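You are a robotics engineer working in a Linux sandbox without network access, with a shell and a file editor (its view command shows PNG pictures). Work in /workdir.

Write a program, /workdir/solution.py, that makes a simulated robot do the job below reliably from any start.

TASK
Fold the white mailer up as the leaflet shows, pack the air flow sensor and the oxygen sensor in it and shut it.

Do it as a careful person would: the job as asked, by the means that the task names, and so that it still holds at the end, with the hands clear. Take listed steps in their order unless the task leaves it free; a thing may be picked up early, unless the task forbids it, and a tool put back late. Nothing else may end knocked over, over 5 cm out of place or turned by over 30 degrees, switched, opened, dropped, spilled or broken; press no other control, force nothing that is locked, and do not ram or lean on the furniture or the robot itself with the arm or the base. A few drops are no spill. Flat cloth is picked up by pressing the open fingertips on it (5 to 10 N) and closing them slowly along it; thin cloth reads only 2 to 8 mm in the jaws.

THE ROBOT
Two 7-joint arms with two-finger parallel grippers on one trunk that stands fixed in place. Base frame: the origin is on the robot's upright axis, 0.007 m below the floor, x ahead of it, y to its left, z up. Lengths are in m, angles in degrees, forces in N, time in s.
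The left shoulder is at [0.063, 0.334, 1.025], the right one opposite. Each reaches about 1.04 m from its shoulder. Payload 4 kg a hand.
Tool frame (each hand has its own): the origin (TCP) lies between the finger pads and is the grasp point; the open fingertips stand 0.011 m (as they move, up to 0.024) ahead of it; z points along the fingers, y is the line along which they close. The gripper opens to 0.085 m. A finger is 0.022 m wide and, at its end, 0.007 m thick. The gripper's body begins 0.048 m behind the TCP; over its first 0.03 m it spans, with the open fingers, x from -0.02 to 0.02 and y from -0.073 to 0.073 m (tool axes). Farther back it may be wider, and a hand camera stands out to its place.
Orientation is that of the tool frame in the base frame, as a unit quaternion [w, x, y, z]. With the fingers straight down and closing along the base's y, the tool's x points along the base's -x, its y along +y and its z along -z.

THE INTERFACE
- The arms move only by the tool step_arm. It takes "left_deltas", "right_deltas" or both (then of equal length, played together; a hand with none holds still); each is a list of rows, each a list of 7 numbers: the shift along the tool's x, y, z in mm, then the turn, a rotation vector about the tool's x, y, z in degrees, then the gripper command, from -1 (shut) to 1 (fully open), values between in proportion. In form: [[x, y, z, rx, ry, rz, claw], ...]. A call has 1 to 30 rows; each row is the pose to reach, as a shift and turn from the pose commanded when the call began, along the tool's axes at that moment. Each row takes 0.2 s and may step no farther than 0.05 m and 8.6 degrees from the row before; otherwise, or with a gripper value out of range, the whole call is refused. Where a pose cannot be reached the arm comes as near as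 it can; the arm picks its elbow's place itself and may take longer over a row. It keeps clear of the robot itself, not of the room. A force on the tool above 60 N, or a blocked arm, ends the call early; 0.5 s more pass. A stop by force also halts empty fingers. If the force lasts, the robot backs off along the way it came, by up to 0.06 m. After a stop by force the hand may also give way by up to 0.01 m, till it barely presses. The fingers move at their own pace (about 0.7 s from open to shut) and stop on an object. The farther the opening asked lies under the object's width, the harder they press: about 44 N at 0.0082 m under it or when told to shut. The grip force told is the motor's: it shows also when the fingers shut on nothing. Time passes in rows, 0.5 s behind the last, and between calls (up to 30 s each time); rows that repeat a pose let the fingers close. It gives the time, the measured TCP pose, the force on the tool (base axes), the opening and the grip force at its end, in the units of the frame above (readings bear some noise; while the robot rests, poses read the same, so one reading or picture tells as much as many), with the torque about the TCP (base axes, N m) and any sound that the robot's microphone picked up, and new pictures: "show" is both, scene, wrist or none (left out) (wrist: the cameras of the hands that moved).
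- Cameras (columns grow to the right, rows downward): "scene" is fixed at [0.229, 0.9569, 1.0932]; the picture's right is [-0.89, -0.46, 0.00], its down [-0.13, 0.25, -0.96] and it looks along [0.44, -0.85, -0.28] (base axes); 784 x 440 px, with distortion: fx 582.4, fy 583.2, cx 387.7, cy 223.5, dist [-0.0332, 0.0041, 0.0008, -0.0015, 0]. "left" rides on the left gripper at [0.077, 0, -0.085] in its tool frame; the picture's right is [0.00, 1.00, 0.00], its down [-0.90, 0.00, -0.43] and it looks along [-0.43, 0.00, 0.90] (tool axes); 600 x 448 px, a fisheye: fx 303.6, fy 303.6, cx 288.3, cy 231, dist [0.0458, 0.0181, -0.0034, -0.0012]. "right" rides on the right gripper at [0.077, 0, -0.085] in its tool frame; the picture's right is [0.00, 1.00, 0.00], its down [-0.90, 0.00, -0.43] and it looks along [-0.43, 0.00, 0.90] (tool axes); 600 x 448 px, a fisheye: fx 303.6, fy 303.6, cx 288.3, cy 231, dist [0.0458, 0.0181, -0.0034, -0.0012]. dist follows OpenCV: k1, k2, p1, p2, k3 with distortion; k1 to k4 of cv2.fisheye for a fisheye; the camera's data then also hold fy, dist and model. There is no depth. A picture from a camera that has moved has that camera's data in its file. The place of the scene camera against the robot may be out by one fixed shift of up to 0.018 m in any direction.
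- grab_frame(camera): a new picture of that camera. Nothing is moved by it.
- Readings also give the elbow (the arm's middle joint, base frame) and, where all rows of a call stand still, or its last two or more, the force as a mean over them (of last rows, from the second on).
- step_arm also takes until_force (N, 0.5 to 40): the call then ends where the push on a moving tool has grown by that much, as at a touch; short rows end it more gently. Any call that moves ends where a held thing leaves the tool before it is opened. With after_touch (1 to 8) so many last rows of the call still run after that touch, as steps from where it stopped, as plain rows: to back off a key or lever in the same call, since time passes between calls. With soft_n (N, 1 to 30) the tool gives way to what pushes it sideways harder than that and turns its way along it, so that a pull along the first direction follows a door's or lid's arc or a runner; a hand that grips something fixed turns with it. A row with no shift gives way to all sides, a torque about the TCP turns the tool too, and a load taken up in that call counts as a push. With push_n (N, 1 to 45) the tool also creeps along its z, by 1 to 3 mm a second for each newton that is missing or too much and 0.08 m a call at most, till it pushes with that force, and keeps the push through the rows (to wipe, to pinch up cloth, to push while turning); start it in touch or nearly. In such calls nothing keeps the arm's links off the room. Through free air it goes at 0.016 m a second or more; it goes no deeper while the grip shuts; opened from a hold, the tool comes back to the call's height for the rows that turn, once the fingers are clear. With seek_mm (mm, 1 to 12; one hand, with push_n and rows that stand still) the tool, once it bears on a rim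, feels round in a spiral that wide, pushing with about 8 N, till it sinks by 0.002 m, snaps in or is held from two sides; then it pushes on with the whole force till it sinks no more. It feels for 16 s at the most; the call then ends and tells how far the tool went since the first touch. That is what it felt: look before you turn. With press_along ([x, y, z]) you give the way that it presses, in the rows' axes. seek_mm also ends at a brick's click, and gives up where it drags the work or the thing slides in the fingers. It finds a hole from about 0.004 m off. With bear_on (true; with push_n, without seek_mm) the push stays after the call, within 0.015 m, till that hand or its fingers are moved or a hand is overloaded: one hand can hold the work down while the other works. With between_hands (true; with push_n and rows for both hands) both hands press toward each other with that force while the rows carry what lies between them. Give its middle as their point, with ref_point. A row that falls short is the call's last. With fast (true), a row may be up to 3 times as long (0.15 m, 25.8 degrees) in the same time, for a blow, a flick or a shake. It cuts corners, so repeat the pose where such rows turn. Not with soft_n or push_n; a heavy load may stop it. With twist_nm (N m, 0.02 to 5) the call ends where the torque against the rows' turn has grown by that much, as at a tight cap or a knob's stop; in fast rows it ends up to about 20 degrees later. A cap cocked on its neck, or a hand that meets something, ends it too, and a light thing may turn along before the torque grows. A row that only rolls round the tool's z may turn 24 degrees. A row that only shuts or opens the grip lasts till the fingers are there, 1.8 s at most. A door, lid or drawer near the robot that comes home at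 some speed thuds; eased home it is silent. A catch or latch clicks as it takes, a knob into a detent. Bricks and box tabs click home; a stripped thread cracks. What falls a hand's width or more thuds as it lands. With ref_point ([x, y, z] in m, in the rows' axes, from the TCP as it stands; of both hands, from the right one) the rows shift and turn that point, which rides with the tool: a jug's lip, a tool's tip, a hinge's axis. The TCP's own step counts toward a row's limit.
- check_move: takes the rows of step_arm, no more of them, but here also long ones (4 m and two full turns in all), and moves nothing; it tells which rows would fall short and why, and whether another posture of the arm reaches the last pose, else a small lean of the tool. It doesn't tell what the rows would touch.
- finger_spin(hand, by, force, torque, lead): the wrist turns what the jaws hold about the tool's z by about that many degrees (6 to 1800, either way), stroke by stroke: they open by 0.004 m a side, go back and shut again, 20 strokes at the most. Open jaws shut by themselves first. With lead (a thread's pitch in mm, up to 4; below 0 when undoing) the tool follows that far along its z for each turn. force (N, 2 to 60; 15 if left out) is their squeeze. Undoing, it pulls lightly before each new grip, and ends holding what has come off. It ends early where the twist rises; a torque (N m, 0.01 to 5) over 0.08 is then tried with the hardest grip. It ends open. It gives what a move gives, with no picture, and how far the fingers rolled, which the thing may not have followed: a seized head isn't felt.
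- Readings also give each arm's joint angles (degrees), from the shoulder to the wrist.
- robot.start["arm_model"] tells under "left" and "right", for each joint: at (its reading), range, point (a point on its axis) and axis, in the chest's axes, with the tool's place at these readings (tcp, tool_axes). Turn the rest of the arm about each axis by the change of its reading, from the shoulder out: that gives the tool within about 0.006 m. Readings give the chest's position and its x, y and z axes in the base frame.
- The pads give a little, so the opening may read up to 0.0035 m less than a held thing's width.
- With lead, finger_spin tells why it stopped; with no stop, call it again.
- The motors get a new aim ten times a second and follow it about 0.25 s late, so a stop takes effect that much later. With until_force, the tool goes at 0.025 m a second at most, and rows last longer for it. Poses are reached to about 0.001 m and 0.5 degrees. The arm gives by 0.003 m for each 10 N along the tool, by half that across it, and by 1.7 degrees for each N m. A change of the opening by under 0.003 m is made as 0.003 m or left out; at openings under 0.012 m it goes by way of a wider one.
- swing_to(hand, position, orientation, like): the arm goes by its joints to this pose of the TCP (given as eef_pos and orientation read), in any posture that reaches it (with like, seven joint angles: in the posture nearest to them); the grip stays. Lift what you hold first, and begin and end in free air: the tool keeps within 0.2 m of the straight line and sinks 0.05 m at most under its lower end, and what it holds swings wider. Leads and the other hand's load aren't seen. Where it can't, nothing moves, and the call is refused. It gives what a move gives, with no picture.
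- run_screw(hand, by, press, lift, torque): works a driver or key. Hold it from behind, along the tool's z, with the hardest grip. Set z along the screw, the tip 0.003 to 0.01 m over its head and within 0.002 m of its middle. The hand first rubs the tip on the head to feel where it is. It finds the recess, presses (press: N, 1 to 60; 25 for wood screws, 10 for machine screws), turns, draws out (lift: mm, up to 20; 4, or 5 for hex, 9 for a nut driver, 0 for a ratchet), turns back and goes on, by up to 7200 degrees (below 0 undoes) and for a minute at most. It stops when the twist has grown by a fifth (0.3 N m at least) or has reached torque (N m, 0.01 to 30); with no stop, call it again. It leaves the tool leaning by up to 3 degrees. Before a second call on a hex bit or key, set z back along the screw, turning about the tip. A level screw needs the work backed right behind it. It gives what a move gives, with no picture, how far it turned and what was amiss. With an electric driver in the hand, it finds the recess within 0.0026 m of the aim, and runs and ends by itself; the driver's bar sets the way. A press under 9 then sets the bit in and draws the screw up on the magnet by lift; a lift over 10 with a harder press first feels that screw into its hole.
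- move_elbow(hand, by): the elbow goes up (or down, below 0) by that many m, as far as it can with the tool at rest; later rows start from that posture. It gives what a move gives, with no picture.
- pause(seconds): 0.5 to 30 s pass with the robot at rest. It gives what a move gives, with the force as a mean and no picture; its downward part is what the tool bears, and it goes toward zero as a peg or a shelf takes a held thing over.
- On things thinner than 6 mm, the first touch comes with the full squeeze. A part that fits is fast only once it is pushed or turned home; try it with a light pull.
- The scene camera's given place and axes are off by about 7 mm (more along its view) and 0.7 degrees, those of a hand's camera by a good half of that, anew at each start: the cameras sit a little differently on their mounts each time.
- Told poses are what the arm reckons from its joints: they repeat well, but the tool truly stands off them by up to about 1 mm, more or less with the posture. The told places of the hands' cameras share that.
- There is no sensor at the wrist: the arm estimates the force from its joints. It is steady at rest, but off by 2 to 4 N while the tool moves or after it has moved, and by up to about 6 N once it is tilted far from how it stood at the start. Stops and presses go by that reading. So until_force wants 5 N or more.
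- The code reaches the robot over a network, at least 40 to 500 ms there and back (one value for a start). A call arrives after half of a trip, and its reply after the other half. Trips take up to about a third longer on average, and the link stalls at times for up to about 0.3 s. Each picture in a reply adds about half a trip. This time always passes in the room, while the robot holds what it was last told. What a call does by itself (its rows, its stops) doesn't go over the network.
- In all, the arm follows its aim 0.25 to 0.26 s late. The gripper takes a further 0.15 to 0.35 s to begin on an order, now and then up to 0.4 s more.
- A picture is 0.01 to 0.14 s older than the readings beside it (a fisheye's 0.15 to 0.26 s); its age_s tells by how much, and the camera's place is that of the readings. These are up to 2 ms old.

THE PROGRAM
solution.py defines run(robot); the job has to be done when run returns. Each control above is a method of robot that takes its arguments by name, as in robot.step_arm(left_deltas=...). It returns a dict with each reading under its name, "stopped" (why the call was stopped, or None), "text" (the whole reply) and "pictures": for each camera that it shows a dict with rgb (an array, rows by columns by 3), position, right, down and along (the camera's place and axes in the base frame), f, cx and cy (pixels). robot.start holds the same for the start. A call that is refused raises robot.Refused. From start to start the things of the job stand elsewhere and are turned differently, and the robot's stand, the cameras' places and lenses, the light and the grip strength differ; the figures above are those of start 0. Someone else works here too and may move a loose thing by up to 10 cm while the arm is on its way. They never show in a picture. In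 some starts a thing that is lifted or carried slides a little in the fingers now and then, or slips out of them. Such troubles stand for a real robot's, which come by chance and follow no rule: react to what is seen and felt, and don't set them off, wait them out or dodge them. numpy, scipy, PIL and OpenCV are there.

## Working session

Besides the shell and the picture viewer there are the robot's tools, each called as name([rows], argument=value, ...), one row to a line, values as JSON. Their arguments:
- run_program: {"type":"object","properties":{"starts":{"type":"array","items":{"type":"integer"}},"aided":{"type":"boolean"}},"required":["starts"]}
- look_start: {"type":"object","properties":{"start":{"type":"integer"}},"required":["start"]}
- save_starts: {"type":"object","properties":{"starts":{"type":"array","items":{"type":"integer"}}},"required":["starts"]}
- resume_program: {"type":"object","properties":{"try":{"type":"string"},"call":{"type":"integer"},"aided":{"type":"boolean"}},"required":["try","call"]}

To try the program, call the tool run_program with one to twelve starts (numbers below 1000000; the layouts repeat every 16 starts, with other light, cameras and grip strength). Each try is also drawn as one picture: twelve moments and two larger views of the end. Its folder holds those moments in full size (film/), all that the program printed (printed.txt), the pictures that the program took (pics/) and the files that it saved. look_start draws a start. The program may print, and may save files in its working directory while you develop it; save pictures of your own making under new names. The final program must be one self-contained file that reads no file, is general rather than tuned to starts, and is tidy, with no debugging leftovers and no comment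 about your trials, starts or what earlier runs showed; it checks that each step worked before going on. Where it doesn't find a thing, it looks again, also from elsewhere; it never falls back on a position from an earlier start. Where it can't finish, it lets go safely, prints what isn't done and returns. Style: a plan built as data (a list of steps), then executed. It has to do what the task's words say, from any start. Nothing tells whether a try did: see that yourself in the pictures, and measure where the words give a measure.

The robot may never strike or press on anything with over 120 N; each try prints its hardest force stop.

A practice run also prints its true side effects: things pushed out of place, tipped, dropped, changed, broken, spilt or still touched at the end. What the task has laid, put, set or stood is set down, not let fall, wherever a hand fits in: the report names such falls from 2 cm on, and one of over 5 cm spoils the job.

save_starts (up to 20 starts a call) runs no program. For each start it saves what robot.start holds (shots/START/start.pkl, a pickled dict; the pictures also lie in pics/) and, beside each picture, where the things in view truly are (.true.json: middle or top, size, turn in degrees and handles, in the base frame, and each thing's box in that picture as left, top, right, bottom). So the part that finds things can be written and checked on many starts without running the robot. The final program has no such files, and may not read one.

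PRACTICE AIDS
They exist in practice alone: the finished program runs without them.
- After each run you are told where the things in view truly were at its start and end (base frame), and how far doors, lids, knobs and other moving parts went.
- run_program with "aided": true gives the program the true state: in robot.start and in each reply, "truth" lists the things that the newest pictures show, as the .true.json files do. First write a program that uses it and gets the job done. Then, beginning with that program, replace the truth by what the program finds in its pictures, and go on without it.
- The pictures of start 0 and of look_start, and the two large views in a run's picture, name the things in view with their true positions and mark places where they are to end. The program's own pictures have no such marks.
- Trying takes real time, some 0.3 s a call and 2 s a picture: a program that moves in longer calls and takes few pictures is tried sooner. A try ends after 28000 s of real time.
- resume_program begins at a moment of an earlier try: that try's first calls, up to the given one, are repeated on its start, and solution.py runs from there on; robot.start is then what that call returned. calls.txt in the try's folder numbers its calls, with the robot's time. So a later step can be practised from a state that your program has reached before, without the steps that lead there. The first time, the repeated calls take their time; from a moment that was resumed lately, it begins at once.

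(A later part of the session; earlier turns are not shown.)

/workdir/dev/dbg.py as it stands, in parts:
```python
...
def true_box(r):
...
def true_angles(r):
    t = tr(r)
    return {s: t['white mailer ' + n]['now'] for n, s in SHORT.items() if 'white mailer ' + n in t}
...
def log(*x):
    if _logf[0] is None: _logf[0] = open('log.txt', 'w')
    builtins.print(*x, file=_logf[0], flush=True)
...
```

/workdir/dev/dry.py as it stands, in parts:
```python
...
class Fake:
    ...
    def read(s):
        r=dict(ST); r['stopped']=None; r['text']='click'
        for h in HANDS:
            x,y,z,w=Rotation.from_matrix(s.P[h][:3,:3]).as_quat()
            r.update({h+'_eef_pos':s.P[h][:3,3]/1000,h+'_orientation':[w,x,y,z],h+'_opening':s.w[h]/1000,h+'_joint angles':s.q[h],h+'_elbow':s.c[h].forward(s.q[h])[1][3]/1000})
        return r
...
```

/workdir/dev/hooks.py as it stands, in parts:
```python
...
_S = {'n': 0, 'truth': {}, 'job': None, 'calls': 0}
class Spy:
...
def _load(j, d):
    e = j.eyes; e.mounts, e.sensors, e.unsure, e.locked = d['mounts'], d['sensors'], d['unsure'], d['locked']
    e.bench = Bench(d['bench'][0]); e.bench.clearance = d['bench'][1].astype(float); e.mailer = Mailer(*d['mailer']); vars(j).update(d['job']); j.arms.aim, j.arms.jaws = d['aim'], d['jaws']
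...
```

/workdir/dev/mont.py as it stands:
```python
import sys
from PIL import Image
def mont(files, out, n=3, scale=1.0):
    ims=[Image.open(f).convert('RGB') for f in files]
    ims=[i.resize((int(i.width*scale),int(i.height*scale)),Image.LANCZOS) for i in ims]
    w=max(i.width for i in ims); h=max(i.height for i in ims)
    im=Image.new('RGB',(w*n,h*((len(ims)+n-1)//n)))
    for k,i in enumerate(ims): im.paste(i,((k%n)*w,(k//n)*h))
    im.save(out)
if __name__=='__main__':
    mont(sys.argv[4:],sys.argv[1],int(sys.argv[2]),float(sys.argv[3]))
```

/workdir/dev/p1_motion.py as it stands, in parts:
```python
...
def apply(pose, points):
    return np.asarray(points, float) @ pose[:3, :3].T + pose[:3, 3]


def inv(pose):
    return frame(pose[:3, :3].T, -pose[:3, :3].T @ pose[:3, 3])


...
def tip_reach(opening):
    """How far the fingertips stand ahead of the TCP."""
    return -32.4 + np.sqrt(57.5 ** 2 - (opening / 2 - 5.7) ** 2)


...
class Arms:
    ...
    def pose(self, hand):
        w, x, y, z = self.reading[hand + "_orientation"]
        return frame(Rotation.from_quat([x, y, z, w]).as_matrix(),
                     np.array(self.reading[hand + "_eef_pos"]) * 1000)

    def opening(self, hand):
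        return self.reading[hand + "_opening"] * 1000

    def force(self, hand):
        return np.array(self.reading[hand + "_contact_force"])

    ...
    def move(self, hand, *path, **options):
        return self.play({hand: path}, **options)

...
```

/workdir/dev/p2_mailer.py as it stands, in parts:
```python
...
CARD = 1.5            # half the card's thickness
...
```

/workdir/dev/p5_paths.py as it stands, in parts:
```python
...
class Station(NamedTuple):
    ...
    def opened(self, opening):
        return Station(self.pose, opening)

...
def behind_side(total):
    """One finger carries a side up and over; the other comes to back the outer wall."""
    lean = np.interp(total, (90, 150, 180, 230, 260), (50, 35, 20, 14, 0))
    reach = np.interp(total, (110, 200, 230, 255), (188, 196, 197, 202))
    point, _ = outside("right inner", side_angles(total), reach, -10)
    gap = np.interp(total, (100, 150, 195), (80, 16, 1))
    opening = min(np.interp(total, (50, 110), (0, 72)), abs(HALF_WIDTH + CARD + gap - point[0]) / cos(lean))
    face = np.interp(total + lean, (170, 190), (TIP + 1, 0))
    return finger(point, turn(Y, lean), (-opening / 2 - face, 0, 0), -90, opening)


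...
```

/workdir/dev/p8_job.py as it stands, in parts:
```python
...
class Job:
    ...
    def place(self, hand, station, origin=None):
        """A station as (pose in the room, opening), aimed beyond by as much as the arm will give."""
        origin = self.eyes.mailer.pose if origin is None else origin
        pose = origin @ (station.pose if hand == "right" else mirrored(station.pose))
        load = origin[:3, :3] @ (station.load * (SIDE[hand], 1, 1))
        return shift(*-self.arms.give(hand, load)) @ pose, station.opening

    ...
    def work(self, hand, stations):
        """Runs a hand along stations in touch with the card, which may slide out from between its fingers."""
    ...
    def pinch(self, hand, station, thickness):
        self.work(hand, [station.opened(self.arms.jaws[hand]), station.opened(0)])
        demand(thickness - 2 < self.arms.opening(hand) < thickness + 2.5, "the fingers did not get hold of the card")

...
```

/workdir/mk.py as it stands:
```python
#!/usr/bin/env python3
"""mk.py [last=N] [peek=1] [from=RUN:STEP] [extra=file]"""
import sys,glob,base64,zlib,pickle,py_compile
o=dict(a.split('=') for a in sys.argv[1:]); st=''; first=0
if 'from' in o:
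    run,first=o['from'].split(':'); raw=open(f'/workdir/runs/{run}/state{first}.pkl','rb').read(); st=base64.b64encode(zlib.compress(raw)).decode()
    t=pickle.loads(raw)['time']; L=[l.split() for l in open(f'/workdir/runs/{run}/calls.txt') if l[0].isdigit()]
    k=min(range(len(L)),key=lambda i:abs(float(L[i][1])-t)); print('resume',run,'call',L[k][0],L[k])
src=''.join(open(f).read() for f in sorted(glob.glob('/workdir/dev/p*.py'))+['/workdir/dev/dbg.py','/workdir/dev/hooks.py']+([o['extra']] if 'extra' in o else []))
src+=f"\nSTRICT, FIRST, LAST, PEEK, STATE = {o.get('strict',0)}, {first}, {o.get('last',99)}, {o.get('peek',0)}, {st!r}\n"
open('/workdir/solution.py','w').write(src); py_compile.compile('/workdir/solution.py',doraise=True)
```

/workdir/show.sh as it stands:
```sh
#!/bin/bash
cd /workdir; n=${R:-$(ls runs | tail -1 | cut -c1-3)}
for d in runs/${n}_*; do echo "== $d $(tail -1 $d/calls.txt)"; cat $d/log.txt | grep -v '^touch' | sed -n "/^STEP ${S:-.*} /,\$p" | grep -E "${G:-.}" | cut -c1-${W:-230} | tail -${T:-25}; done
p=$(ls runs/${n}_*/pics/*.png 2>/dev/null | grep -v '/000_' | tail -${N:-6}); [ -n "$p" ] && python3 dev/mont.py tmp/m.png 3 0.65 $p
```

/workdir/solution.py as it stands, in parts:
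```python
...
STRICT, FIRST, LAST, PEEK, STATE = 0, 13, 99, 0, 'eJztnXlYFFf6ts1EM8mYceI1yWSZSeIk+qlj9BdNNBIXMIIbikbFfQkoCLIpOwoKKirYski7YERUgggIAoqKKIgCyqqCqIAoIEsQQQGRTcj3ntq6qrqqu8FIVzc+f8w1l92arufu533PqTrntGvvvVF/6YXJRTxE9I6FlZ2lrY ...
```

```bash
cd /workdir && sed -n 330,530p dev/p8*.py; cat dev/dbg.py dev/hooks.py; cat tmp/x1.py
```

```text
        self.eyes.look()
        demand(self.angle("back") > 30, "the lid does not stay up")

    def fold_back(self):
        begun = self.angle("back")
        if begun < 72:
            self.hold("left", on_side(), [(30, 0, 70)])
            self.eyes.expect({"back": 78})
            self.bend("right", behind_lid, begun - 10, 141, 60, [(110, 0, 0)], [(110, 0, 0)])
            self.let_up("left")
            self.eyes.look()
        demand(self.angle("back") > 65, "the back wall does not stay up")

    def fold_ears(self, hand):
        """Bends a side's two ears in till they rest about square."""
        self.hold(OTHER[hand], on_side(), [(30, 0, 70)])
        for wall in ("back", "front"):
            name, end = f"{hand} {wall} ear", 148
            for _ in range(3):
                begun = self.angle(name)
                if begun > 80:
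                    break
                self.eyes.expect({name: 85})
                self.bend(hand, partial(behind_ear, wall, self.angle(wall)), begun - 20, end, 50,
                          [(60, 0, 50), (30, 0, 0)], [(50, 0, 30)])
                self.eyes.look([hand])
                end += np.clip((86 - self.angle(name)) / 0.55, 0, 10)
            demand(self.angle(name) > 76, f"the {name} does not stay in")
        self.let_up(OTHER[hand])
        self.eyes.look()

    def square_walls(self):
        """Draws the front and back wall upright by the left ears and pinches the right ears to keep them so."""
        grip = side_pinch()
        aim = np.array([88.0, 88.0])
        for _ in range(4):
            front, back = 0.9 * (aim - (self.angle("front"), self.angle("back")))
            path = [on_ears(78 - (front + back) * s, 53 - 3 * s, (front - back) / 2 * s) for s in np.linspace(0, 1, 6)]
            self.enter("right", [grip.opened(40).moved(*by) for by in ((90, -20, 110), (0, 0, 70))], [grip])
            self.enter("left", [on_ears(78, 100).moved(60), on_ears(78, 85)])
            self.work("left", path + path[-1:])
            peek('drawn')
            self.pinch("right", grip, 2 * CARD)
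            self.leave("left", [path[-1].moved(z=35), path[-1].moved(60, 0, 50)])
            self.eyes.mailer = self.eyes.mailer.bent({"right front ear": 90, "right back ear": 90})
            self.eyes.expect({"front": 88, "back": 88})
            self.eyes.look()
            error = np.array([self.angle("front"), self.angle("back")]) - 88
            if np.abs(error).max() < 3:
                return Station(inv(self.eyes.mailer.pose) @ self.arms.aim["right"], 0)
            aim -= np.clip(error, -2, 2)
            self.eyes.expect({"front": 78, "back": 78})
            self.back_out()
            self.eyes.look()
        raise Trouble("the front and back wall do not come upright")

    def roll_side(self, hand):
        """Lifts the box to get under a side, rolls that over the ears and presses its tab into the slot."""
        holder, clicks = OTHER[hand], self.arms.clicks
        if "front" in self.eyes.locked:
            grip = side_pinch()
            self.enter(holder, [grip.opened(34).moved(*by) for by in ((90, -20, 110), (0, 0, 70))], [grip])
            self.pinch(holder, grip, 6 * CARD)
        else:
            grip = self.square_walls()
        self.work(holder, [grip.carried(shift(z=14) @ turn(Y, 10, (100, 0, 0)))])
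        path = [behind_side(total) for total in (*range(20, 111, 10), 110, *range(110, 251, 10), 255, 255, 260, 260, 265, 265, 270)]
        self.enter(hand, [path[0].moved(*by) for by in ((50, 0, 70), (45, 0, 0))], path)
        self.work(hand, path[:1])
        self.work(holder, [grip])
        self.work(hand, path)
        self.pinch(hand, path[-1], 6 * CARD)
        self.work(hand, [path[-1].opened(26), path[-1].opened(26).moved(z=65), on_rim(72).opened(26), on_rim(72)])
        self.trail[hand] = []
        self.work(hand, [on_rim(72), on_rim(62), on_rim(58), on_rim(54), on_rim(50), on_rim(50)])
        clicked = self.arms.clicks > clicks
        peek('rim')
        self.leave(hand, [on_rim(100), on_rim(130).moved(90, -20)])
        self.work(holder, [grip.opened(34)])
        self.leave(holder, [grip.opened(34).moved(*by) for by in ((0, 0, 70), (90, -20, 110))])
        square = ["front", "back"] + [f"{hand} {part}" for part in ("front ear", "back ear", "outer", "rim", "inner")]
        self.eyes.mailer = self.eyes.mailer.bent(dict.fromkeys(square, 90.0))
        self.eyes.locked |= set(square)
        self.eyes.look()
        demand(clicked, f"the {hand} tab did not click into its slot")

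    def fold_flap(self):
        begun = self.angle("flap")
        if begun < 45:
            grip = self.pinch_front("left")
            path = [flap_pinch(self.eyes.mailer.angles | {"flap": angle}) for angle in spaced(begun, 105, 7)]
            eased = [flap_pinch(self.eyes.mailer.angles | {"flap": angle}) for angle in spaced(105, 58, 7)]
            self.enter("right", [path[0].opened(30).moved(110), path[0].opened(30).moved(50)], path)
            self.eyes.expect({"flap": 58})
            self.pinch("right", path[0], 2 * CARD)
            self.work("right", path)
            self.arms.rest(4)
            self.work("right", eased + [eased[-1].opened(30)])
            self.leave("right", [eased[-1].opened(30).moved(120)])
            self.unpinch_front("left", grip)
            self.eyes.look()
        demand(self.angle("flap") > 35, "the tuck flap does not stay bent")

    def fold_wing(self, hand):
        name, end = f"{hand} wing", 164
        for _ in range(2):
            begun = self.angle(name)
            if begun > 90:
                return
            grip = self.pinch_front(OTHER[hand])
            self.eyes.expect({name: 94})
            self.bend(hand, partial(behind_wing, self.eyes.mailer.angles), begun - 20, end, 75, [(70, 0, 0)], [(80, 0, 0)])
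            self.unpinch_front(OTHER[hand], grip)
            self.eyes.look()
            end += 10
        demand(self.angle(name) > 88, f"the {name} does not stay in")

    def shut_lid(self):
        """Brings the lid down with its flap held bent, so that this goes in behind the front wall."""
        lid, flap = self.angle("lid") - 6, self.angle("flap") - 12
        self.hold("left", on_corner(), [(130, 0, 60), (25, 0, 25)], 25)
        path = [over_lid(lid, flap)] + [over_lid(max(lid, a), max(flap, b)) for a, b in (
            (3, 70), (10, 90), (25, 108), (40, 118), (54, 120), (61, 120), (67, 113))]
        self.enter("right", [path[0].moved(*by) for by in ((170, 15, 15), (70, 15, 15))], path)
        self.eyes.expect({"lid": 90, "flap": 90})
        self.work("right", path[:-2])
        peek('54')
        self.work("right", path[-2:] + [on_lid(angle) for angle in (72, 78, 84, 88, 91, 94)])
        self.arms.rest(3)
        self.leave("right", [on_lid(90).moved(20, 0, 50)])
        self.let_up("left")
        self.eyes.look()
        demand(self.angle("lid") > 87, "the lid is not shut")

    # ---- packing

    def pack(self, name):
        hand = self.hand_for(name)
        grip = self.pick(name, hand, lambda sensor: GRIPS[name])
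        box = self.eyes.mailer.pose
        self.carry(name, hand, grip, box @ shift(SIDE[hand] * 240, 0, -2 * CARD) @ grip.berth)

        def over_berth(x, y, z):
            return grip.around(box @ shift(x, y, z) @ grip.berth), 0

        stopped = self.stroke(hand, [over_berth(SIDE[hand] * 240, -5, 72), over_berth(0, -5, 72), over_berth(0, 0, 66)])
        demand(not stopped, stopped)
        peek('over')
        self.stroke(hand, [over_berth(0, 0, 4)], until_force=6)
        demand(apart(over_berth(0, 0, 4)[0], self.arms.pose(hand))[0] < 12, f"the {name} does not go into the box")
        self.set_down(hand, over_berth(0, 0, 0)[0], grip.width + 8)
        peek('laid')
        self.reach(hand, [(box @ shift(SIDE[hand] * 130, -20, 30) @ inv(box) @ self.arms.aim[hand], grip.width + 8)])
        self.leave(hand)
        del self.eyes.sensors[name]
        self.eyes.look()


PLAN = [
    ("bring the arms into working posture", Job.unwind),
    ("find the mailer", Job.find_mailer),
    ("feel how high it lies", Job.feel_height),
    ("find the sensors", Job.find_contents),
    ("move the oxygen sensor out of the way", Job.park, "oxygen sensor"),
    ("move the air flow sensor out of the way", Job.park, "air flow sensor"),
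    ("slide the blank to the bench's edge", Job.slide_to_edge),
    ("sight the cameras in", Job.sight_in),
    ("fold the front wall", Job.fold_front),
    ("raise the lid off the bench", Job.raise_back),
    ("fold the back wall", Job.fold_back),
    ("fold the right ears in", Job.fold_ears, "right"),
    ("fold the left ears in", Job.fold_ears, "left"),
    ("roll the left side over its ears", Job.roll_side, "left"),
    ("roll the right side over its ears", Job.roll_side, "right"),
    ("pack the oxygen sensor", Job.pack, "oxygen sensor"),
    ("pack the air flow sensor", Job.pack, "air flow sensor"),
    ("bend the tuck flap", Job.fold_flap),
    ("fold the right wing in", Job.fold_wing, "right"),
    ("fold the left wing in", Job.fold_wing, "left"),
    ("shut the lid", Job.shut_lid),
]


def attempt(job, what, action, args):
    """Runs a step; after trouble, draws the hands back, looks afresh and tries again."""
    for count in range(3):
        try:
            if count and job.eyes.sensors or count and job.beside_mailer:
                job.eyes.look()
            action(job, *args)
            return True
        except (Trouble, job.arms.robot.Refused) as trouble:
            print(f"Trouble in the step '{what}': {trouble}")
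            peek(f'TROUBLE {trouble}')
            job.back_out()
    return False
import pickle, json, time
np.set_printoptions(precision=1, suppress=True, linewidth=200)
SHORT = {'front wall':'F','back wall':'B','left front ear':'eLF','right front ear':'eRF','left back ear':'eLB','right back ear':'eRB','left outer wall':'Lo','left wall top':'Lt','left inner wall':'Li','right outer wall':'Ro','right wall top':'Rt','right inner wall':'Ri','lid':'lid','left lid wing':'wL','right lid wing':'wR','tuck flap':'tuck'}
def tr(r): return {t['name']: t for t in (r.get('truth') or [])}
LONG = {'front wall':'front','back wall':'back','tuck flap':'flap','lid':'lid'}
for _s in ('left','right'):
    LONG.update({_s+' front ear':_s+' front ear',_s+' back ear':_s+' back ear',_s+' outer wall':_s+' outer',_s+' wall top':_s+' rim',_s+' inner wall':_s+' inner',_s+' lid wing':_s+' wing'})
def true_named(r):
    t = tr(r)
    return {s: t['white mailer ' + n]['now'] for n, s in LONG.items() if 'white mailer ' + n in t}
def true_box(r):
    t = tr(r); m = t['white mailer']; ang = true_named(r)
    A = [np.zeros(3)]; W = [np.array(m['centre']) * 1000]
    for n, s in LONG.items():
        if s not in ang: continue
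        chain = s; ok = True
        while PANELS[chain][0] != 'floor':
            chain = PANELS[chain][0]; ok &= chain in ang
        if not ok: continue
        p = np.array(PANELS[s][1], float)
        if 'ear' in s: p[1] = 81.3 if 'back' in s else -81.3
        if 'wing' in s: p[1] = 157.9
        A.append(apply(panel_pose(s, ang), p)); W.append(np.array(t['white mailer ' + n]['pivot']) * 1000)
    A = np.array(A); W = np.array(W); a = A - A.mean(0); w = W - W.mean(0)
    yaw = np.degrees(np.arctan2((a[:, 0] * w[:, 1] - a[:, 1] * w[:, 0]).sum(), (a[:, :2] * w[:, :2]).sum())) if len(A) > 3 else m['yaw']
    return shift(*W.mean(0)) @ turn(Z, yaw) @ shift(*-A.mean(0))
def true_angles(r):
    t = tr(r)
    return {s: t['white mailer ' + n]['now'] for n, s in SHORT.items() if 'white mailer ' + n in t}
def state(r):
    t = tr(r); m = t.get('white mailer')
    B = true_box(r) if m else None
    return (f"box {B[:3, 3]} {heading(B[:, 0]):.1f} t{m['tilt']} " if m else '') + ' '.join(f'{k}={v:.0f}' for k, v in true_angles(r).items() if abs(v) > 0.6)
KNOWN = ('time_s', 'left_', 'right_', 'chest', 'left joints allow', 'right joints allow')
def extra(r): return ' | '.join(l for l in r['text'].split('\n') if not l.startswith(KNOWN)).replace("the force on the tool changed by as much as was asked; the commanded pose now lies on the row's line, as far along as the tool got", 'touch')
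def say(tag, a):
    r = a.reading
    print(f"{tag}: t={r['time_s']} L{a.force('left')} R{a.force('right')} {state(r)} {extra(r)}")
import builtins
_logf = [None]
def log(*x):
    if _logf[0] is None: _logf[0] = open('log.txt', 'w')
    builtins.print(*x, file=_logf[0], flush=True)
def say(tag, a):
    r = a.reading
    log(f"{tag}: t={r['time_s']} L{a.force('left')} R{a.force('right')} {state(r)} {extra(r)}")
# ---- development hooks
import sys, traceback, base64, zlib
_S = {'n': 0, 'truth': {}, 'job': None, 'calls': 0}
class Spy:
    def __init__(s, r): s.r = r; s.start = r.start; s.Refused = r.Refused
    def __getattr__(s, k):
        f = getattr(s.r, k)
        def g(*a, **o):
            x = f(*a, **o); _S['calls'] += 1
            if k == 'grab_frame': _S['truth'].update(tr(x))
            else:
                _S['truth'] = {}
                fr = [f.name for f in traceback.extract_stack()[:-1] if f.name not in ('run', 'attempt', 'play', 'move', 'travel', 'reach', 'stroke', 'g') and f.filename.endswith('solution.py')]
                with open('joints.txt', 'a') as J: builtins.print(x['time_s'], k[:4], '/'.join(fr[-3:]), *(f"{h[0].upper()}{len(o.get(h + '_deltas', []))} {np.array(x[h + '_joint angles']).astype(int).tolist()} w{x[h + '_opening'] * 1000:.0f} f{np.round(x[h + '_contact_force']).astype(int).tolist()}".replace(', ', ',') for h in HANDS if h + '_deltas' in o or o.get('hand') == h), file=J)
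                with open('moves.pkl', 'ab') as J: pickle.dump((k, o, {n: v for n, v in x.items() if n not in ('pictures', 'truth')}), J)
                e = extra(x)
                if e and 'touch' not in e: log('   ', k, x['time_s'], e[:200])
            return x
        return g
def _truth(): return {'truth': list(_S['truth'].values())}
SH = {v: SHORT[k] for k, v in LONG.items()}
def compare(tag, m):
    r = _truth(); o = f"  {tag} #{_S['n']} box {m.pose[:3, 3]} {heading(m.pose[:, 0]):.1f}"; T = true_named(r)
    if 'white mailer' in tr(r):
        B = true_box(r); o += f" err {(m.pose - B)[:3, 3]} {wrap(heading(m.pose[:, 0]) - heading(B[:, 0])):.1f}"
    log(o, ' '.join(f"{SH[k]}={v:.0f}" + (f"({v - T[k]:+.0f})" if k in T and abs(v - T[k]) > 1 else '' if k in T or not T else '?') for k, v in m.angles.items() if k != 'floor' and (abs(v) > 2.5 or abs(T.get(k, 0)) > 2.5)))
def _wrap(cls, name, after):
    f = getattr(cls, name)
    def g(s, *a, **o):
        x = f(s, *a, **o); after(s, x); return x
    setattr(cls, name, g)
def _snap(s, views):
    _S['n'] += 1
    d = dict(views=[(v.hand, {k: (cv2.imencode('.png', x)[1] if k == 'rgb' else x) for k, x in v.lens.items()}, s.mounts[v.hand], v.balls) for v in views], truth=_truth(),
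             mailer=s.mailer and (s.mailer.pose, s.mailer.angles), edge=s.bench and s.bench.edge, unsure=list(s.unsure), locked=set(s.locked), sensors=dict(s.sensors), step=_S.get('step'))
    pickle.dump(d, open(f"v{_S['n']:03d}.pkl", 'wb'))
_wrap(Eyes, 'snap', _snap)
_wrap(Eyes, 'look', lambda s, x: compare(f'look {int(s.last[1].sum())}/{int(s.last[0].sum())}' + (f' span{s.last[2]}' if s.last[2] else ''), s.mailer))
_wrap(Eyes, 'calibrate', lambda s, x: compare(f'calib {x} ' + ' '.join(f'{m[:3, 3]}{rotvec(m)}' for m in s.mounts.values()), s.mailer))
_fs = find_sensors
def find_sensors(names, views, *a, **o):
    x = _fs(names, views, *a, **o); T = _S['truth']
    log(f"  sensors #{_S['n']}", ' '.join(f'{k[:3]}:{max([s + .3 for s, n, p, _ in find_sensors.offers if n == k], default=0):.2f}' for k in names), ' '.join(f"{n[:3]} {p[:2, 3]} {heading(p[:, 0]):.0f}" + (f" err {(p[:3, 3] - np.multiply(T[n]['centre'], 1000)) @ p[:3, :3]} {wrap(heading(p[:, 0]) - T[n]['yaw']):.0f}" if n in T else '') for n, p in x.items()))
    return x
def peek(tag):
    j = _S['job']; a = j.arms
    see = PEEK or 'TROUBLE' in tag
    if see: j.eyes.snap()
    r = _truth() if see else a.reading
    log(f"  peek {tag} #{_S['n']} t={a.reading['time_s']} L{a.force('left')} R{a.force('right')} {state(r)}")
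    if 'TROUBLE' in tag and STRICT and _S['step'] >= STRICT: raise RuntimeError(traceback.format_exc()[-500:])
def _save(j):
    e = j.eyes
    return dict(mounts=e.mounts, bench=e.bench and (e.bench.edge, None if e.bench.clearance is None else np.uint8(np.minimum(e.bench.clearance, 255))), mailer=e.mailer and (e.mailer.pose, e.mailer.angles),
                sensors=e.sensors, unsure=e.unsure, locked=e.locked, job={k: v for k, v in vars(j).items() if k not in ('arms', 'eyes')}, aim=j.arms.aim, jaws=j.arms.jaws, time=j.arms.reading['time_s'])
def _load(j, d):
    e = j.eyes; e.mounts, e.sensors, e.unsure, e.locked = d['mounts'], d['sensors'], d['unsure'], d['locked']
    e.bench = Bench(d['bench'][0]); e.bench.clearance = d['bench'][1].astype(float); e.mailer = Mailer(*d['mailer']); vars(j).update(d['job']); j.arms.aim, j.arms.jaws = d['aim'], d['jaws']
def run(robot):
    j = _S['job'] = Job(Spy(robot))
    if STATE: _load(j, pickle.loads(zlib.decompress(base64.b64decode(STATE))))
    for k, (what, action, *args) in list(enumerate(PLAN))[FIRST:LAST + 1]:
        pickle.dump(_save(j), open(f'state{k}.pkl', 'wb')); _S['step'] = k
        log(f"STEP {k} {what} t={j.arms.reading['time_s']}")
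        try:
            if 'attempt' in globals():
                if not attempt(j, what, action, args): log('FAILED'); break
            else: action(j, *args)
        except Exception:
            log('FAILED', ' <'.join(f'{f.name}:{f.lineno}' for f in traceback.extract_tb((sys.exc_info()[1].__context__ or sys.exc_info()[1]).__traceback__)[::-1]), repr(sys.exc_info()[1])[-200:]); log(*(j.arms.joints(h).astype(int) for h in HANDS), [j.arms.opening(h) for h in HANDS]); j.eyes.snap(); log(state(_truth())); break
    else:
        pickle.dump(_save(j), open(f'state{k + 1}.pkl', 'wb')); log('ALL DONE', j.arms.reading['time_s'])
def run(robot):
    j = _S['job'] = Job(Spy(robot)); a = j.arms; aim = dict(a.aim)
    _load(j, pickle.loads(zlib.decompress(base64.b64decode(STATE)))); a.aim = aim; a.jaws = dict(left=0, right=0)
    j.eyes.mailer = Mailer(shift(554.3, -0.6, 743) @ turn(Z, -90.8))
    for t in range(30, 251, 10):
        s = a.move('left', j.place('left', behind_side(t)), show='wrist'); T = true_angles(a.reading); w = a.opening('left')
        tips = apply(mirrored(inv(true_box(a.reading)) @ a.pose('left')), [(0, k * w / 2, tip_reach(w)) for k in (1, -1)])[:, [0, 2]]
        log(t, [round(T.get(k, -99)) for k in ('Lo', 'Lt', 'Li', 'eLF', 'eLB')], tips.ravel(), a.force('left'), s)
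```

```bash
cd /workdir && ls runs | tail -12; ls tmp | head -80; ls pics | head -30; cat runs/036_start11/log.txt; cat dev/old/e_side2.py | head -60
```

```text
029_start11
029_start13
029_start4
030_start1
030_start11
030_start13
031_start11
032_start11
033_start11
034_start11
035_start11
036_start11
a.py
all_left0.png
all_left1.png
all_right0.png
all_right1.png
all_scene0.png
all_scene1.png
layouts.pkl
leaf.png
m.png
pack.py
t1.py
t2.py
t3.py
t4.py
t5.py
t6.py
t7.py
t8.py
x1.py
30 [19, 9, 8, -99, -99] [184.4  31.8 184.4  31.8] [-0.6  2.  -0.6] None
40 [27, 8, 8, 77, -99] [177.4  46.7 177.4  46.7] [-1.   1.6 -1.1] None
50 [30, 15, 13, 78, -99] [167.2  61.9 167.2  61.9] [-0.9  3.6 -2.3] None
60 [37, 20, 12, -99, -99] [154.9  75.  162.6  65.8] [-1.4  2.4 -0.5] None
70 [52, 15, 8, -99, -99] [139.5  85.1 154.6  67.1] [-2.4  2.3  0.5] None
80 [61, 14, 7, 86, -99] [123.   92.8 145.8  65.4] [-0.9  4.3 -0.2] None
90 [72, 14, 6, 87, 88] [105.5  98.1 136.   61.6] [-0.6  3.1  0.3] None
100 [82, 12, 6, 88, 89] [ 87.7 100.5 128.5  55.4] [-2.2  2.4  1. ] None
110 [90, 12, 5, 90, 90] [ 75.   99.2 126.3  47.6] [-1.2  2.4  1. ] None
120 [90, 17, 9, 90, 90] [ 67.8  96.8 121.1  47.3] [-1.8  3.1  0.4] None
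130 [90, 23, 12, 90, 90] [ 59.9  93.9 115.5  46.9] [-1.1  3.2  1.4] None
140 [90, 33, 13, 90, 90] [ 51.3  90.6 109.   46.2] [-1.3  4.7  2.3] None
150 [90, 44, 13, 90, 90] [ 42.9  85.3 102.3  43.2] [-1.6  3.9  1.7] None
160 [90, 55, 12, 90, 90] [37.1 78.5 97.4 43.4] [-1.   2.7  1.4] None
170 [90, 66, 11, 90, 90] [33.4 70.7 93.9 42.1] [-1.7  3.5  1. ] None
180 [90, 76, 11, 90, 90] [31.  61.9 90.6 39.7] [-0.1  2.6  1.5] None
190 [90, 86, 10, 90, 90] [29.9 53.1 87.4 33.1] [0.1 3.3 2.6] None
200 [90, 97, 10, 90, 90] [30.6 43.6 85.8 25.7] [1.  0.6 2.3] None
210 [90, 99, 16, 90, 90] [33.4 35.9 85.1 20.3] [0.8 2.5 3.9] None
220 [90, 99, 27, 90, 90] [37.4 28.4 84.8 15. ] [-0.9  1.   3.1] None
230 [90, 99, 36, 90, 90] [42.4 22.3 84.2 11.7] [0.5 0.6 2.2] None
240 [90, 99, 47, 90, 90] [48.8 16.1 84.7 10.1] [-0.7  0.3  2.7] None
250 [90, 99, 58, 90, 90] [56.5  9.7 84.7  7.3] [ 0.3 -0.2  3.6] None
def roll(j, h):
    a = j.arms
    j.work(h, [behind_side(t) for t in range(30, 251, 10)], show='wrist'); say('250', a)
    j.work(h, [behind_side(t) for t in (255, 255, 260, 260, 265, 265, 270)], show='wrist'); say(f'270 {a.opening(h)}', a)
    P, w = behind_side(270)
    j.work(h, [(P, 0)], show='wrist'); say(f'squeeze {a.opening(h)}', a)
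    return P
def run(robot):
    j = Job(robot); a = j.arms; R, L = 'right', 'left'; a.jaws[R] = 0; a.jaws[L] = 0
    P, w = behind_side(270)
    j.work(R, [(j.local(R), 30)]); j.rise(R, 70)
    h, o = R, L
    j.go(h, shift(170, 0, 40) @ j.local(h))
    j.work(o, [shift(z=14) @ turn(Y, 10, (100, 0, 0)) @ P], show='scene'); say('tilt', a)
    path = [behind_side(t) for t in range(20, 271, 10)]
    p0 = path[0][0]
    j.go(h, (shift(40, 0, 60) @ p0, 0), shift(40, 0, 0) @ p0, then=path); j.work(h, [p0], show='scene')
    j.work(o, [P]); say('down', a)
    P = roll(j, R)
    for h in (R, L):
        j.work(h, [(P, 26)], show='wrist'); say('open', a)
        j.rise(h, 65); j.work(h, [on_rim(72), on_rim(72), on_rim(72), on_rim(62)])
        j.steps('rim', h, [on_rim(z) for z in (54, 50)], show='wrist'); log(list(a.reading))
        j.work(h, [on_rim(130)], show='wrist'); say('done', a)
    robot.grab_frame(camera='scene')
```

View /workdir/start0/pics/000_scene.png

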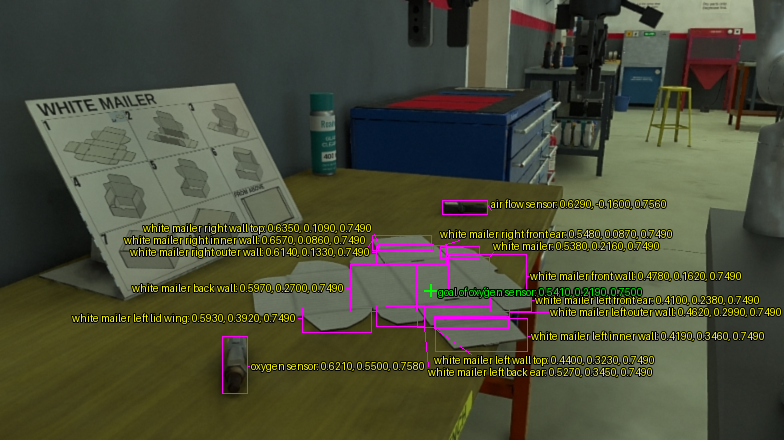

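```bash
cd /workdir && python3 - <<'E'
import re
p='dev/p8_job.py'; s=open(p).read()
s=s.replace("""for total in (*range(20, 111, 10), 110, *range(110, 251, 10), 255, 255, 260, 260, 265, 265, 270)]""","""for total in (*range(20, 251, 10), 255, 260, 265, 270)]""")
s=s.replace("""        self.work(hand, path)
        self.pinch(hand, path[-1], 6 * CARD)""","""        for station in path[1:]:    # one by one, since the fingers lag behind the arm
            self.work(hand, [station])
        self.pinch(hand, path[-1], 6 * CARD)""")
open(p,'w').write(s)
E
./mk.py strict=6 peek=1 from=034_start11:13
```

```text
resume 034_start11 call 220 ['220', '421.0', 's', 'pause']
```

resume_program(try="034_start11", call=220, aided=true)

```text
start 11: the program ran to its end; ended at 577 s after 110 calls; force stops 0; side effects: return box right side is still touched; return box right inner is still touched; return box left side is still touched; return box left inner is still touched; picture: runs/037_start11/film.png
truly, at the start (base frame, m): white mailer middle [0.566, 0.042, 0.743], turned 68.0 degrees; air flow sensor middle [0.637, -0.221, 0.75], turned 104.0 degrees; white mailer inside top [0.562, 0.044, 0.744], turned 68.0 degrees; oxygen sensor middle [0.591, 0.412, 0.752], turned -102.0 degrees; white mailer right lid wing middle [0.454, 0.189, 0.743], turned to 0.0 degrees (shut 90.0, open 0.0); white mailer right back ear middle [0.532, 0.167, 0.743], turned to 0.0 degrees (shut 90.0, open 0.0); white mailer right wall top middle [0.621, 0.176, 0.743], turned to -0.0 degrees (shut 90.0, open 0.0); white mailer right inner wall middle [0.633, 0.205, 0.743], turned to -0.0 degrees (shut 90.0, open 0.0); white mailer right outer wall middle [0.609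, 0.146, 0.743], turned to -0.0 degrees (shut 90.0, open 0.0); white mailer lid middle [0.418, 0.103, 0.743], turned to -0.0 degrees (shut 90.0, open 0.0); white mailer back wall middle [0.491, 0.073, 0.743], turned to -0.0 degrees (shut 90.0, open 0.0); white mailer tuck flap middle [0.349, 0.132, 0.743], turned to -0.0 degrees (shut 90.0, open 0.0); white mailer right front ear middle [0.678, 0.107, 0.743], turned to -0.0 degrees (shut 90.0, open 0.0); white mailer left lid wing middle [0.383, 0.017, 0.743], turned to 0.0 degrees (shut 90.0, open 0.0); white mailer left back ear middle [0.454, -0.022, 0.743], turned to 0.0 degrees (shut 90.0, open 0.0); white mailer front wall middle [0.64, 0.012, 0.743], turned to 0.0 degrees (shut 90.0, open 0.0)
truly, at the end (base frame, m): white mailer middle [0.554, -0.003, 0.743], turned -91.0 degrees; air flow sensor middle [0.693, -0.354, 0.75], turned 101.0 degrees; white mailer inside top [0.558, -0.003, 0.745], turned -91.0 degrees; oxygen sensor middle [0.591, 0.412, 0.752], turned -102.0 degrees; white mailer left inner wall middle [0.555, 0.074, 0.772], turned to 85.9 degrees (shut 90.0, open 0.0); white mailer left outer wall middle [0.555, 0.08, 0.772], turned to 90.1 degrees (shut 90.0, open 0.0); white mailer right inner wall middle [0.554, -0.074, 0.776], turned to 88.5 degrees (shut 90.0, open 0.0); white mailer right outer wall middle [0.554, -0.087, 0.773], turned to 88.9 degrees (shut 90.0, open 0.0); white mailer right front ear middle [0.524, -0.083, 0.772], turned to 89.4 degrees (shut 90.0, open 0.0); white mailer left wall top middle [0.555, 0.077, 0.8], turned to 94.7 degrees (shut 90.0, open 0.0); white mailer right wall top middle [0.554, -0.083, 0.803], turned to 80.1 degrees (shut 90.0, open 0.0);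 white mailer left front ear middle [0.525, 0.078, 0.771], turned to 89.6 degrees (shut 90.0, open 0.0); white mailer left back ear middle [0.585, 0.077, 0.771], turned to 89.6 degrees (shut 90.0, open 0.0); white mailer front wall middle [0.502, -0.002, 0.772], turned to 88.1 degrees (shut 90.0, open 0.0); white mailer left lid wing middle [0.609, 0.09, 0.851], turned to 0.2 degrees (shut 90.0, open 0.0); white mailer back wall middle [0.607, -0.003, 0.772], turned to 88.3 degrees (shut 90.0, open 0.0)
truly, parts that move: white mailer right lid wing turns from 90 (shut) to 0 (open) degrees: 0 at the start, -1 to 0 on the way, -0.9 at the end; white mailer right back ear turns from 90 (shut) to 0 (open) degrees: 0 at the start, 0 to 90.6 on the way, 89.4 at the end; white mailer right wall top turns from 90 (shut) to 0 (open) degrees: -0 at the start, -0.2 to 99.5 on the way, 80.1 at the end; white mailer right inner wall turns from 90 (shut) to 0 (open) degrees: -0 at the start, -0 to 88.5 on the way, 88.5 at the end; white mailer right outer wall turns from 90 (shut) to 0 (open) degrees: -0 at the start, -0 to 90.4 on the way, 88.9 at the end; white mailer lid turns from 90 (shut) to 0 (open) degrees: -0 at the start, -0 to 1.1 on the way, 0.5 at the end; white mailer back wall turns from 90 (shut) to 0 (open) degrees: -0 at the start, -0 to 88.3 on the way, 88.3 at the end; white mailer tuck flap turns from 90 (shut) to 0 (open) degrees: -0 at the start, -0 to 0.5 on the way, 0.5 at the end
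Trouble in the step 'roll the right side over its ears': the fingers did not get hold of the card
```

```bash
cd /workdir && T=50 ./show.sh
```

```text
== runs/037_start11 330 576.7 s grab_frame
STEP 13 roll the left side over its ears t=421.0
  peek drawn #1 t=431.4 L[-2.8 -0.8  4.8] R[ 1.8 -0.3 -0.3] box [552.9  -1.2 742.8] -90.1 t0 F=82 eLF=81 eRF=84 eLB=88 eRB=83 lid=1 wR=-1
  look 361/402 #2 box [554.3  -0.5 743. ] -90.5 err [1.1 0.9 0.3] -0.1 F=82 B=86 eLF=81(+1) eLB=85 eRF=89(-1) eRB=90
  look 545/597 #3 box [554.1  -1.2 743. ] -90.6 err [1.  0.1 0. ] -0.2 F=79? B=79? eLF=80 eLB=84(-2) eRF=84 eRB=85(+2)
  peek drawn #4 t=458.9 L[-4.4  2.4  8.3] R[-0.3  0.8 -0.6] box [553.2  -1.4 742.6] -90.4 t0 F=87 B=88 eLF=78 eRF=84 eLB=89 eRB=83 lid=1 wR=-1
  look 353/402 #5 box [554.9  -0.8 743. ] -90.8 err [1.2 0.8 0.4] -0.3 F=87 B=88 eLF=78(+2) eLB=85 Li=3? eRF=90 eRB=90
    step_arm 514.3 heard: click
  peek rim #6 t=515.5 L[-3.6  1.1 12.7] R[ 0.2 -2.4  3.8] box [554.2  -2.7 742.6] -90.6 t0 F=87 eLF=89 eRF=91 eLB=89 eRB=91 Lo=90 Lt=95 Li=84 Ro=1 Rt=1 wR=-1
  look 380/470 #7 box [554.7  -1.5 743. ] -90.7 err [ 0.5 -0.2  0.2] -0.1 F=90? B=90? lid=-3? eLF=90 eLB=90 Lo=90 Lt=90(-5) Li=90(+6) eRF=83 eRB=84
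STEP 14 roll the right side over its ears t=527.2
  peek TROUBLE the fingers did not get hold of the card #8 t=575.1 L[0.  1.2 0.5] R[0.9 2.5 5.7] box [554.3  -2.6 743.2] -90.5 t0 F=88 eLF=90 eRF=89 eLB=90 eRB=89 Lo=90 Lt=95 Li=86 Ro=89 Rt=80 Ri=88
FAILED demand:1116 <pinch:1202 <roll_side:1505 <attempt:1623 ^^^^^^^^^^^^^^^^^^^^^^^^^^^^^^^^^^^^^^^^^^^^^^^^^^^^^^^^^^^^\n  File "solution.py", line 1116, in demand\n    raise Trouble(complaint)\n<run_path>.Trouble: the fingers d
[ -1  62 -59  89  67  61 103] [ -4  66 -63  84  61  66 110] [9.2, 19.599999999999998]
box [554.3  -2.7 743.2] -90.5 t0 F=88 eLF=90 eRF=89 eLB=90 eRB=89 Lo=90 Lt=95 Li=86 Ro=89 Rt=80 Ri=88
```

```bash
cd /workdir && grep -n 'roll_side' runs/037_start11/joints.txt | sed -n '22,40p;60,80p' | cut -c1-150; cat dev/vis.py | head -60
```

```text
39:495.1 step roll_side/work/call L1 [-14,68,-70,89,59,55,116] w58 f[0,2,2]
40:496.4 step roll_side/work/call L1 [-13,68,-69,89,59,56,115] w54 f[0,3,3]
41:497.7 step roll_side/work/call L1 [-12,68,-68,88,60,56,115] w49 f[-1,1,2]
42:499.0 step roll_side/work/call L1 [-12,69,-68,88,61,57,114] w43 f[-2,1,2]
43:500.4 step roll_side/work/call L1 [-8,68,-66,86,61,61,113] w36 f[0,2,3]
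44:501.6 step roll_side/work/call L1 [-5,67,-64,84,61,64,112] w28 f[0,2,2]
45:502.9 step roll_side/work/call L1 [-4,67,-63,83,61,65,111] w27 f[1,-2,2]
46:504.2 step roll_side/work/call L1 [-2,66,-62,83,61,67,111] w25 f[1,-3,4]
47:505.5 step roll_side/work/call L1 [-2,66,-63,83,61,67,111] w21 f[0,-1,5]
48:506.8 step roll_side/work/call L1 [-3,66,-63,83,61,67,111] w16 f[0,-1,5]
50:512.5 step roll_side/work/call L9 [-3,57,-63,87,62,66,107] w0 f[-1,0,0]
51:514.3 step roll_side/work/call L6 [-2,59,-63,87,63,65,106] w0 f[-3,1,12]
53:520.3 step roll_side/leave/call L19 [-51,72,-77,87,16,57,80] w85 f[-3,2,1]
54:521.7 step roll_side/work/call R1 [-2,62,-59,90,68,60,101] w34 f[3,2,-1]
55:526.1 step roll_side/leave/call R19 [-52,71,-77,90,15,55,79] w85 f[-1,2,-2]
57:531.8 step roll_side/enter/call L17 [-3,57,-64,86,61,67,108] w34 f[-2,0,0]
59:535.6 step roll_side/work/call L2 [-11,62,-64,94,67,53,106] w9 f[0,2,-2]
60:539.0 step roll_side/enter/call R13 [-55,96,-87,92,52,60,155] w0 f[0,3,-1]
61:540.2 step roll_side/work/call R3 [-51,95,-85,95,54,54,150] w0 f[1,1,0]
81:563.0 step roll_side/work/call R1 [-14,69,-70,90,61,56,113] w54 f[2,2,3]
82:564.3 step roll_side/work/call R1 [-13,69,-69,90,62,57,112] w50 f[0,1,3]
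83:565.7 step roll_side/work/call R1 [-12,69,-69,90,62,57,112] w42 f[1,0,3]
84:567.0 step roll_side/work/call R1 [-9,68,-67,87,62,60,111] w36 f[2,0,4]
85:568.3 step roll_side/work/call R1 [-5,67,-64,85,61,64,110] w28 f[0,-1,3]
86:569.6 step roll_side/work/call R1 [-4,67,-64,84,61,66,110] w27 f[0,-2,3]
87:570.9 step roll_side/work/call R1 [-3,66,-63,84,61,66,110] w26 f[0,1,6]
88:571.7 step roll_side/work/call R1 [-3,66,-63,84,61,66,110] w23 f[0,2,5]
89:573.0 step roll_side/work/call R1 [-4,66,-63,84,61,66,110] w20 f[1,2,6]
exec(open('/workdir/dev/geo.py').read())
class FakeRobot:
    def __init__(s, st): s.start = st
class NoBench:
    def lies_behind(s, eye, p): return np.ones(len(p), bool)
def start_views(n):
    st = pickle.load(open(f'/workdir/shots/{n}/start.pkl', 'rb')); a = Arms(FakeRobot(st))
    balls = np.vstack([a.balls(h) for h in HANDS]); T = {}
    for f in glob.glob(f'/workdir/shots/{n}/pics/*.true.json'):
        d = json.load(open(f))
        for t in (d if isinstance(d, list) else d.get('things', d)): T[t['name']] = t
    return [View(h, st['pictures'][h], np.eye(4), balls) for h in HANDS], {'truth': list(T.values())}
def overlay(v, m, bench, k=1):
    im = cv2.resize(np.ascontiguousarray(v.lens['rgb'][..., ::-1]), None, fx=k, fy=k, interpolation=cv2.INTER_CUBIC)
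    im = np.clip(im * (200 / np.percentile(im, 97)), 0, 255).astype(np.uint8)
    w, p, al, ac = v.marks(m, bench); o = v.offsets(p, al, ac, 2) if len(w) else []
    for q, e in zip((v.pixels(p) + .5) * k - .5, o):
        cv2.circle(im, tuple(int(round(x * 8)) for x in q), 8, (0, 200, 0) if abs(e) < 1.6 else (0, 0, 255), -1, cv2.LINE_AA, 3)
    return im
def grid(ims, n):
    ims = list(ims) + [np.zeros_like(ims[0])] * (-len(ims) % n)
    return np.vstack([np.hstack(ims[i:i + n]) for i in range(0, len(ims), n)])
def load_snap(f, mounts=None):
    d = pickle.load(open(f, 'rb'))
    d['V'] = [View(h, {**p, 'rgb': cv2.imdecode(p['rgb'], 1)}, m if mounts is None else mounts[h], b) for h, p, m, b in d['views']]
    return d
def moves(run):
    f=open(glob.glob(f'/workdir/runs/{run}*/moves.pkl')[0],'rb'); o=[]
    while True:
        try: o.append(pickle.load(f))
        except EOFError: return o
```

View /workdir/tmp/m.png

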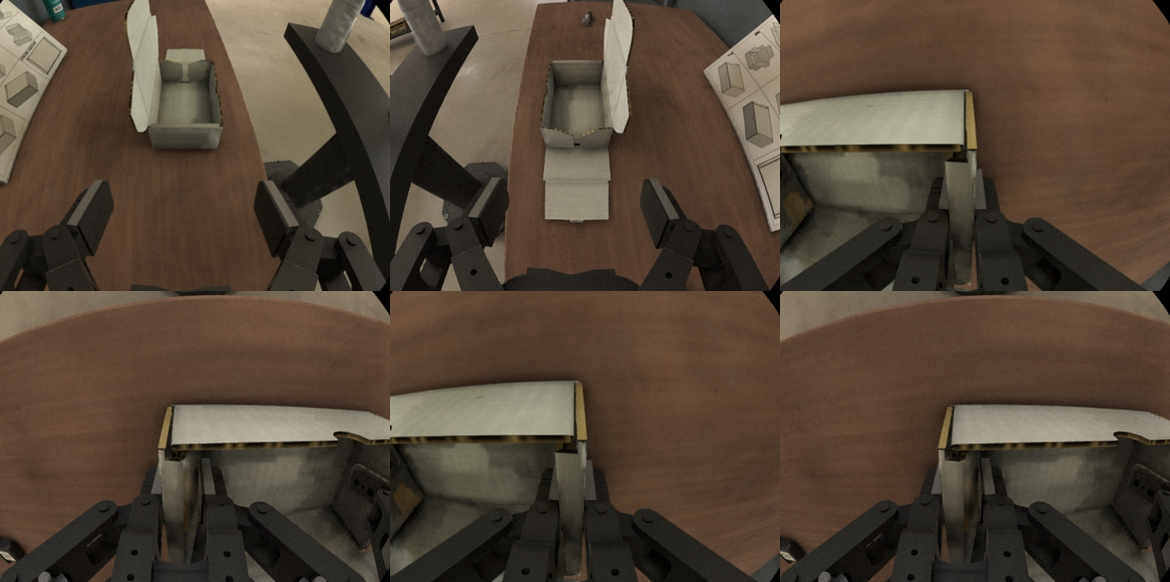

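```bash
cd /workdir && grep -n ' 565.7' runs/037_start11/calls.txt; sed -i 's/lean = np.interp(total, (90, 150, 180, 230, 260), (50, 35, 20, 14, 0))/lean = np.interp(total, (90, 150, 180, 230, 250, 265, 270), (50, 35, 20, 14, -1, 6, 3))/' dev/p5_paths.py
cat > tmp/x1.py <<'E'
def run(robot):
    j = _S['job'] = Job(Spy(robot)); a = j.arms; aim = dict(a.aim)
    _load(j, pickle.loads(zlib.decompress(base64.b64decode(STATE)))); a.aim = aim; a.jaws = dict(left=0, right=42)
    h='right'
    for t in (240,250,255,260,265,270,0):
        st = behind_side(t) if t else behind_side(270).opened(0)
        s = a.move(h, j.place(h, st), show='wrist'); T = true_angles(a.reading); w = a.opening(h)
        tips = apply((inv(true_box(a.reading)) @ a.pose(h)), [(0, k * w / 2, tip_reach(w)) for k in (1, -1)])[:, [0, 2]]
        log(t, round(st.opening), round(w,1), [round(T.get(k, -99)) for k in ('Ro', 'Rt', 'Ri')], tips.ravel(), a.force(h), a.force('left'), s)
E
./mk.py strict=6 peek=1 from=037_start11:14 extra=tmp/x1.py
```

```text
317:317 565.7 s step_arm
resume 037_start11 call 288 ['288', '527.2', 's', 'pause']
```

resume_program(try="037_start11", call=317, aided=true)

```text
start 11: the program ran to its end; ended at 576 s after 7 calls; force stops 0; side effects: return box right side is still touched; return box right inner is still touched; return box left side is still touched; return box left inner is still touched; picture: runs/038_start11/film.png
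truly, at the start (base frame, m): white mailer middle [0.566, 0.042, 0.743], turned 68.0 degrees; air flow sensor middle [0.637, -0.221, 0.75], turned 104.0 degrees; white mailer inside top [0.562, 0.044, 0.744], turned 68.0 degrees; oxygen sensor middle [0.591, 0.412, 0.752], turned -102.0 degrees; white mailer right lid wing middle [0.454, 0.189, 0.743], turned to 0.0 degrees (shut 90.0, open 0.0); white mailer right back ear middle [0.532, 0.167, 0.743], turned to 0.0 degrees (shut 90.0, open 0.0); white mailer right wall top middle [0.621, 0.176, 0.743], turned to -0.0 degrees (shut 90.0, open 0.0); white mailer right inner wall middle [0.633, 0.205, 0.743], turned to -0.0 degrees (shut 90.0, open 0.0); white mailer right outer wall middle [0.609, 0.146, 0.743], turned to -0.0 degrees (shut 90.0, open 0.0); white mailer lid middle [0.418, 0.103, 0.743], turned to -0.0 degrees (shut 90.0, open 0.0); white mailer back wall middle [0.491, 0.073, 0.743], turned to -0.0 degrees (shut 90.0, open 0.0); white mailer tuck flap middle [0.349, 0.132, 0.743], turned to -0.0 degrees (shut 90.0, open 0.0); white mailer right front ear middle [0.678, 0.107, 0.743], turned to -0.0 degrees (shut 90.0, open 0.0); white mailer left lid wing middle [0.383, 0.017, 0.743], turned to 0.0 degrees (shut 90.0, open 0.0); white mailer left back ear middle [0.454, -0.022, 0.743], turned to 0.0 degrees (shut 90.0, open 0.0); white mailer front wall middle [0.64, 0.012, 0.743], turned to 0.0 degrees (shut 90.0, open 0.0)
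truly, at the end (base frame, m): white mailer middle [0.554, -0.003, 0.743], turned -90.0 degrees; air flow sensor middle [0.693, -0.354, 0.75], turned 101.0 degrees; white mailer inside top [0.558, -0.003, 0.745], turned -90.0 degrees; oxygen sensor middle [0.591, 0.412, 0.752], turned -102.0 degrees; white mailer left outer wall middle [0.555, 0.08, 0.773], turned to 89.6 degrees (shut 90.0, open 0.0); white mailer left inner wall middle [0.555, 0.073, 0.773], turned to 85.7 degrees (shut 90.0, open 0.0); white mailer right inner wall middle [0.554, -0.081, 0.774], turned to 104.5 degrees (shut 90.0, open 0.0); white mailer right outer wall middle [0.554, -0.087, 0.772], turned to 89.7 degrees (shut 90.0, open 0.0); white mailer right front ear middle [0.524, -0.083, 0.771], turned to 89.4 degrees (shut 90.0, open 0.0); white mailer left wall top middle [0.555, 0.076, 0.802], turned to 94.9 degrees (shut 90.0, open 0.0); white mailer right wall top middle [0.554, -0.084, 0.801], turned to 75.8 degrees (shut 90.0, open 0.0); white mailer left front ear middle [0.525, 0.077, 0.772], turned to 89.4 degrees (shut 90.0, open 0.0); white mailer left back ear middle [0.585, 0.076, 0.772], turned to 89.4 degrees (shut 90.0, open 0.0); white mailer right back ear middle [0.583, -0.084, 0.771], turned to 89.4 degrees (shut 90.0, open 0.0); white mailer front wall middle [0.502, -0.003, 0.772], turned to 88.3 degrees (shut 90.0, open 0.0); white mailer left lid wing middle [0.609, 0.088, 0.852], turned to 0.2 degrees (shut 90.0, open 0.0)
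truly, parts that move: white mailer right lid wing turns from 90 (shut) to 0 (open) degrees: 0 at the start, -1 to 0 on the way, -0.9 at the end; white mailer right back ear turns from 90 (shut) to 0 (open) degrees: 0 at the start, 0 to 90.6 on the way, 89.4 at the end; white mailer right wall top turns from 90 (shut) to 0 (open) degrees: -0 at the start, -0.2 to 99.5 on the way, 75.8 at the end; white mailer right inner wall turns from 90 (shut) to 0 (open) degrees: -0 at the start, -0 to 104.5 on the way, 104.5 at the end; white mailer right outer wall turns from 90 (shut) to 0 (open) degrees: -0 at the start, -0 to 90.4 on the way, 89.7 at the end; white mailer lid turns from 90 (shut) to 0 (open) degrees: -0 at the start, -0 to 1.1 on the way, 0.5 at the end; white mailer back wall turns from 90 (shut) to 0 (open) degrees: -0 at the start, -0 to 88.2 on the way, 88.2 at the end; white mailer tuck flap turns from 90 (shut) to 0 (open) degrees: -0 at the start, -0 to 0.5 on the way, 0.5 at the end
```

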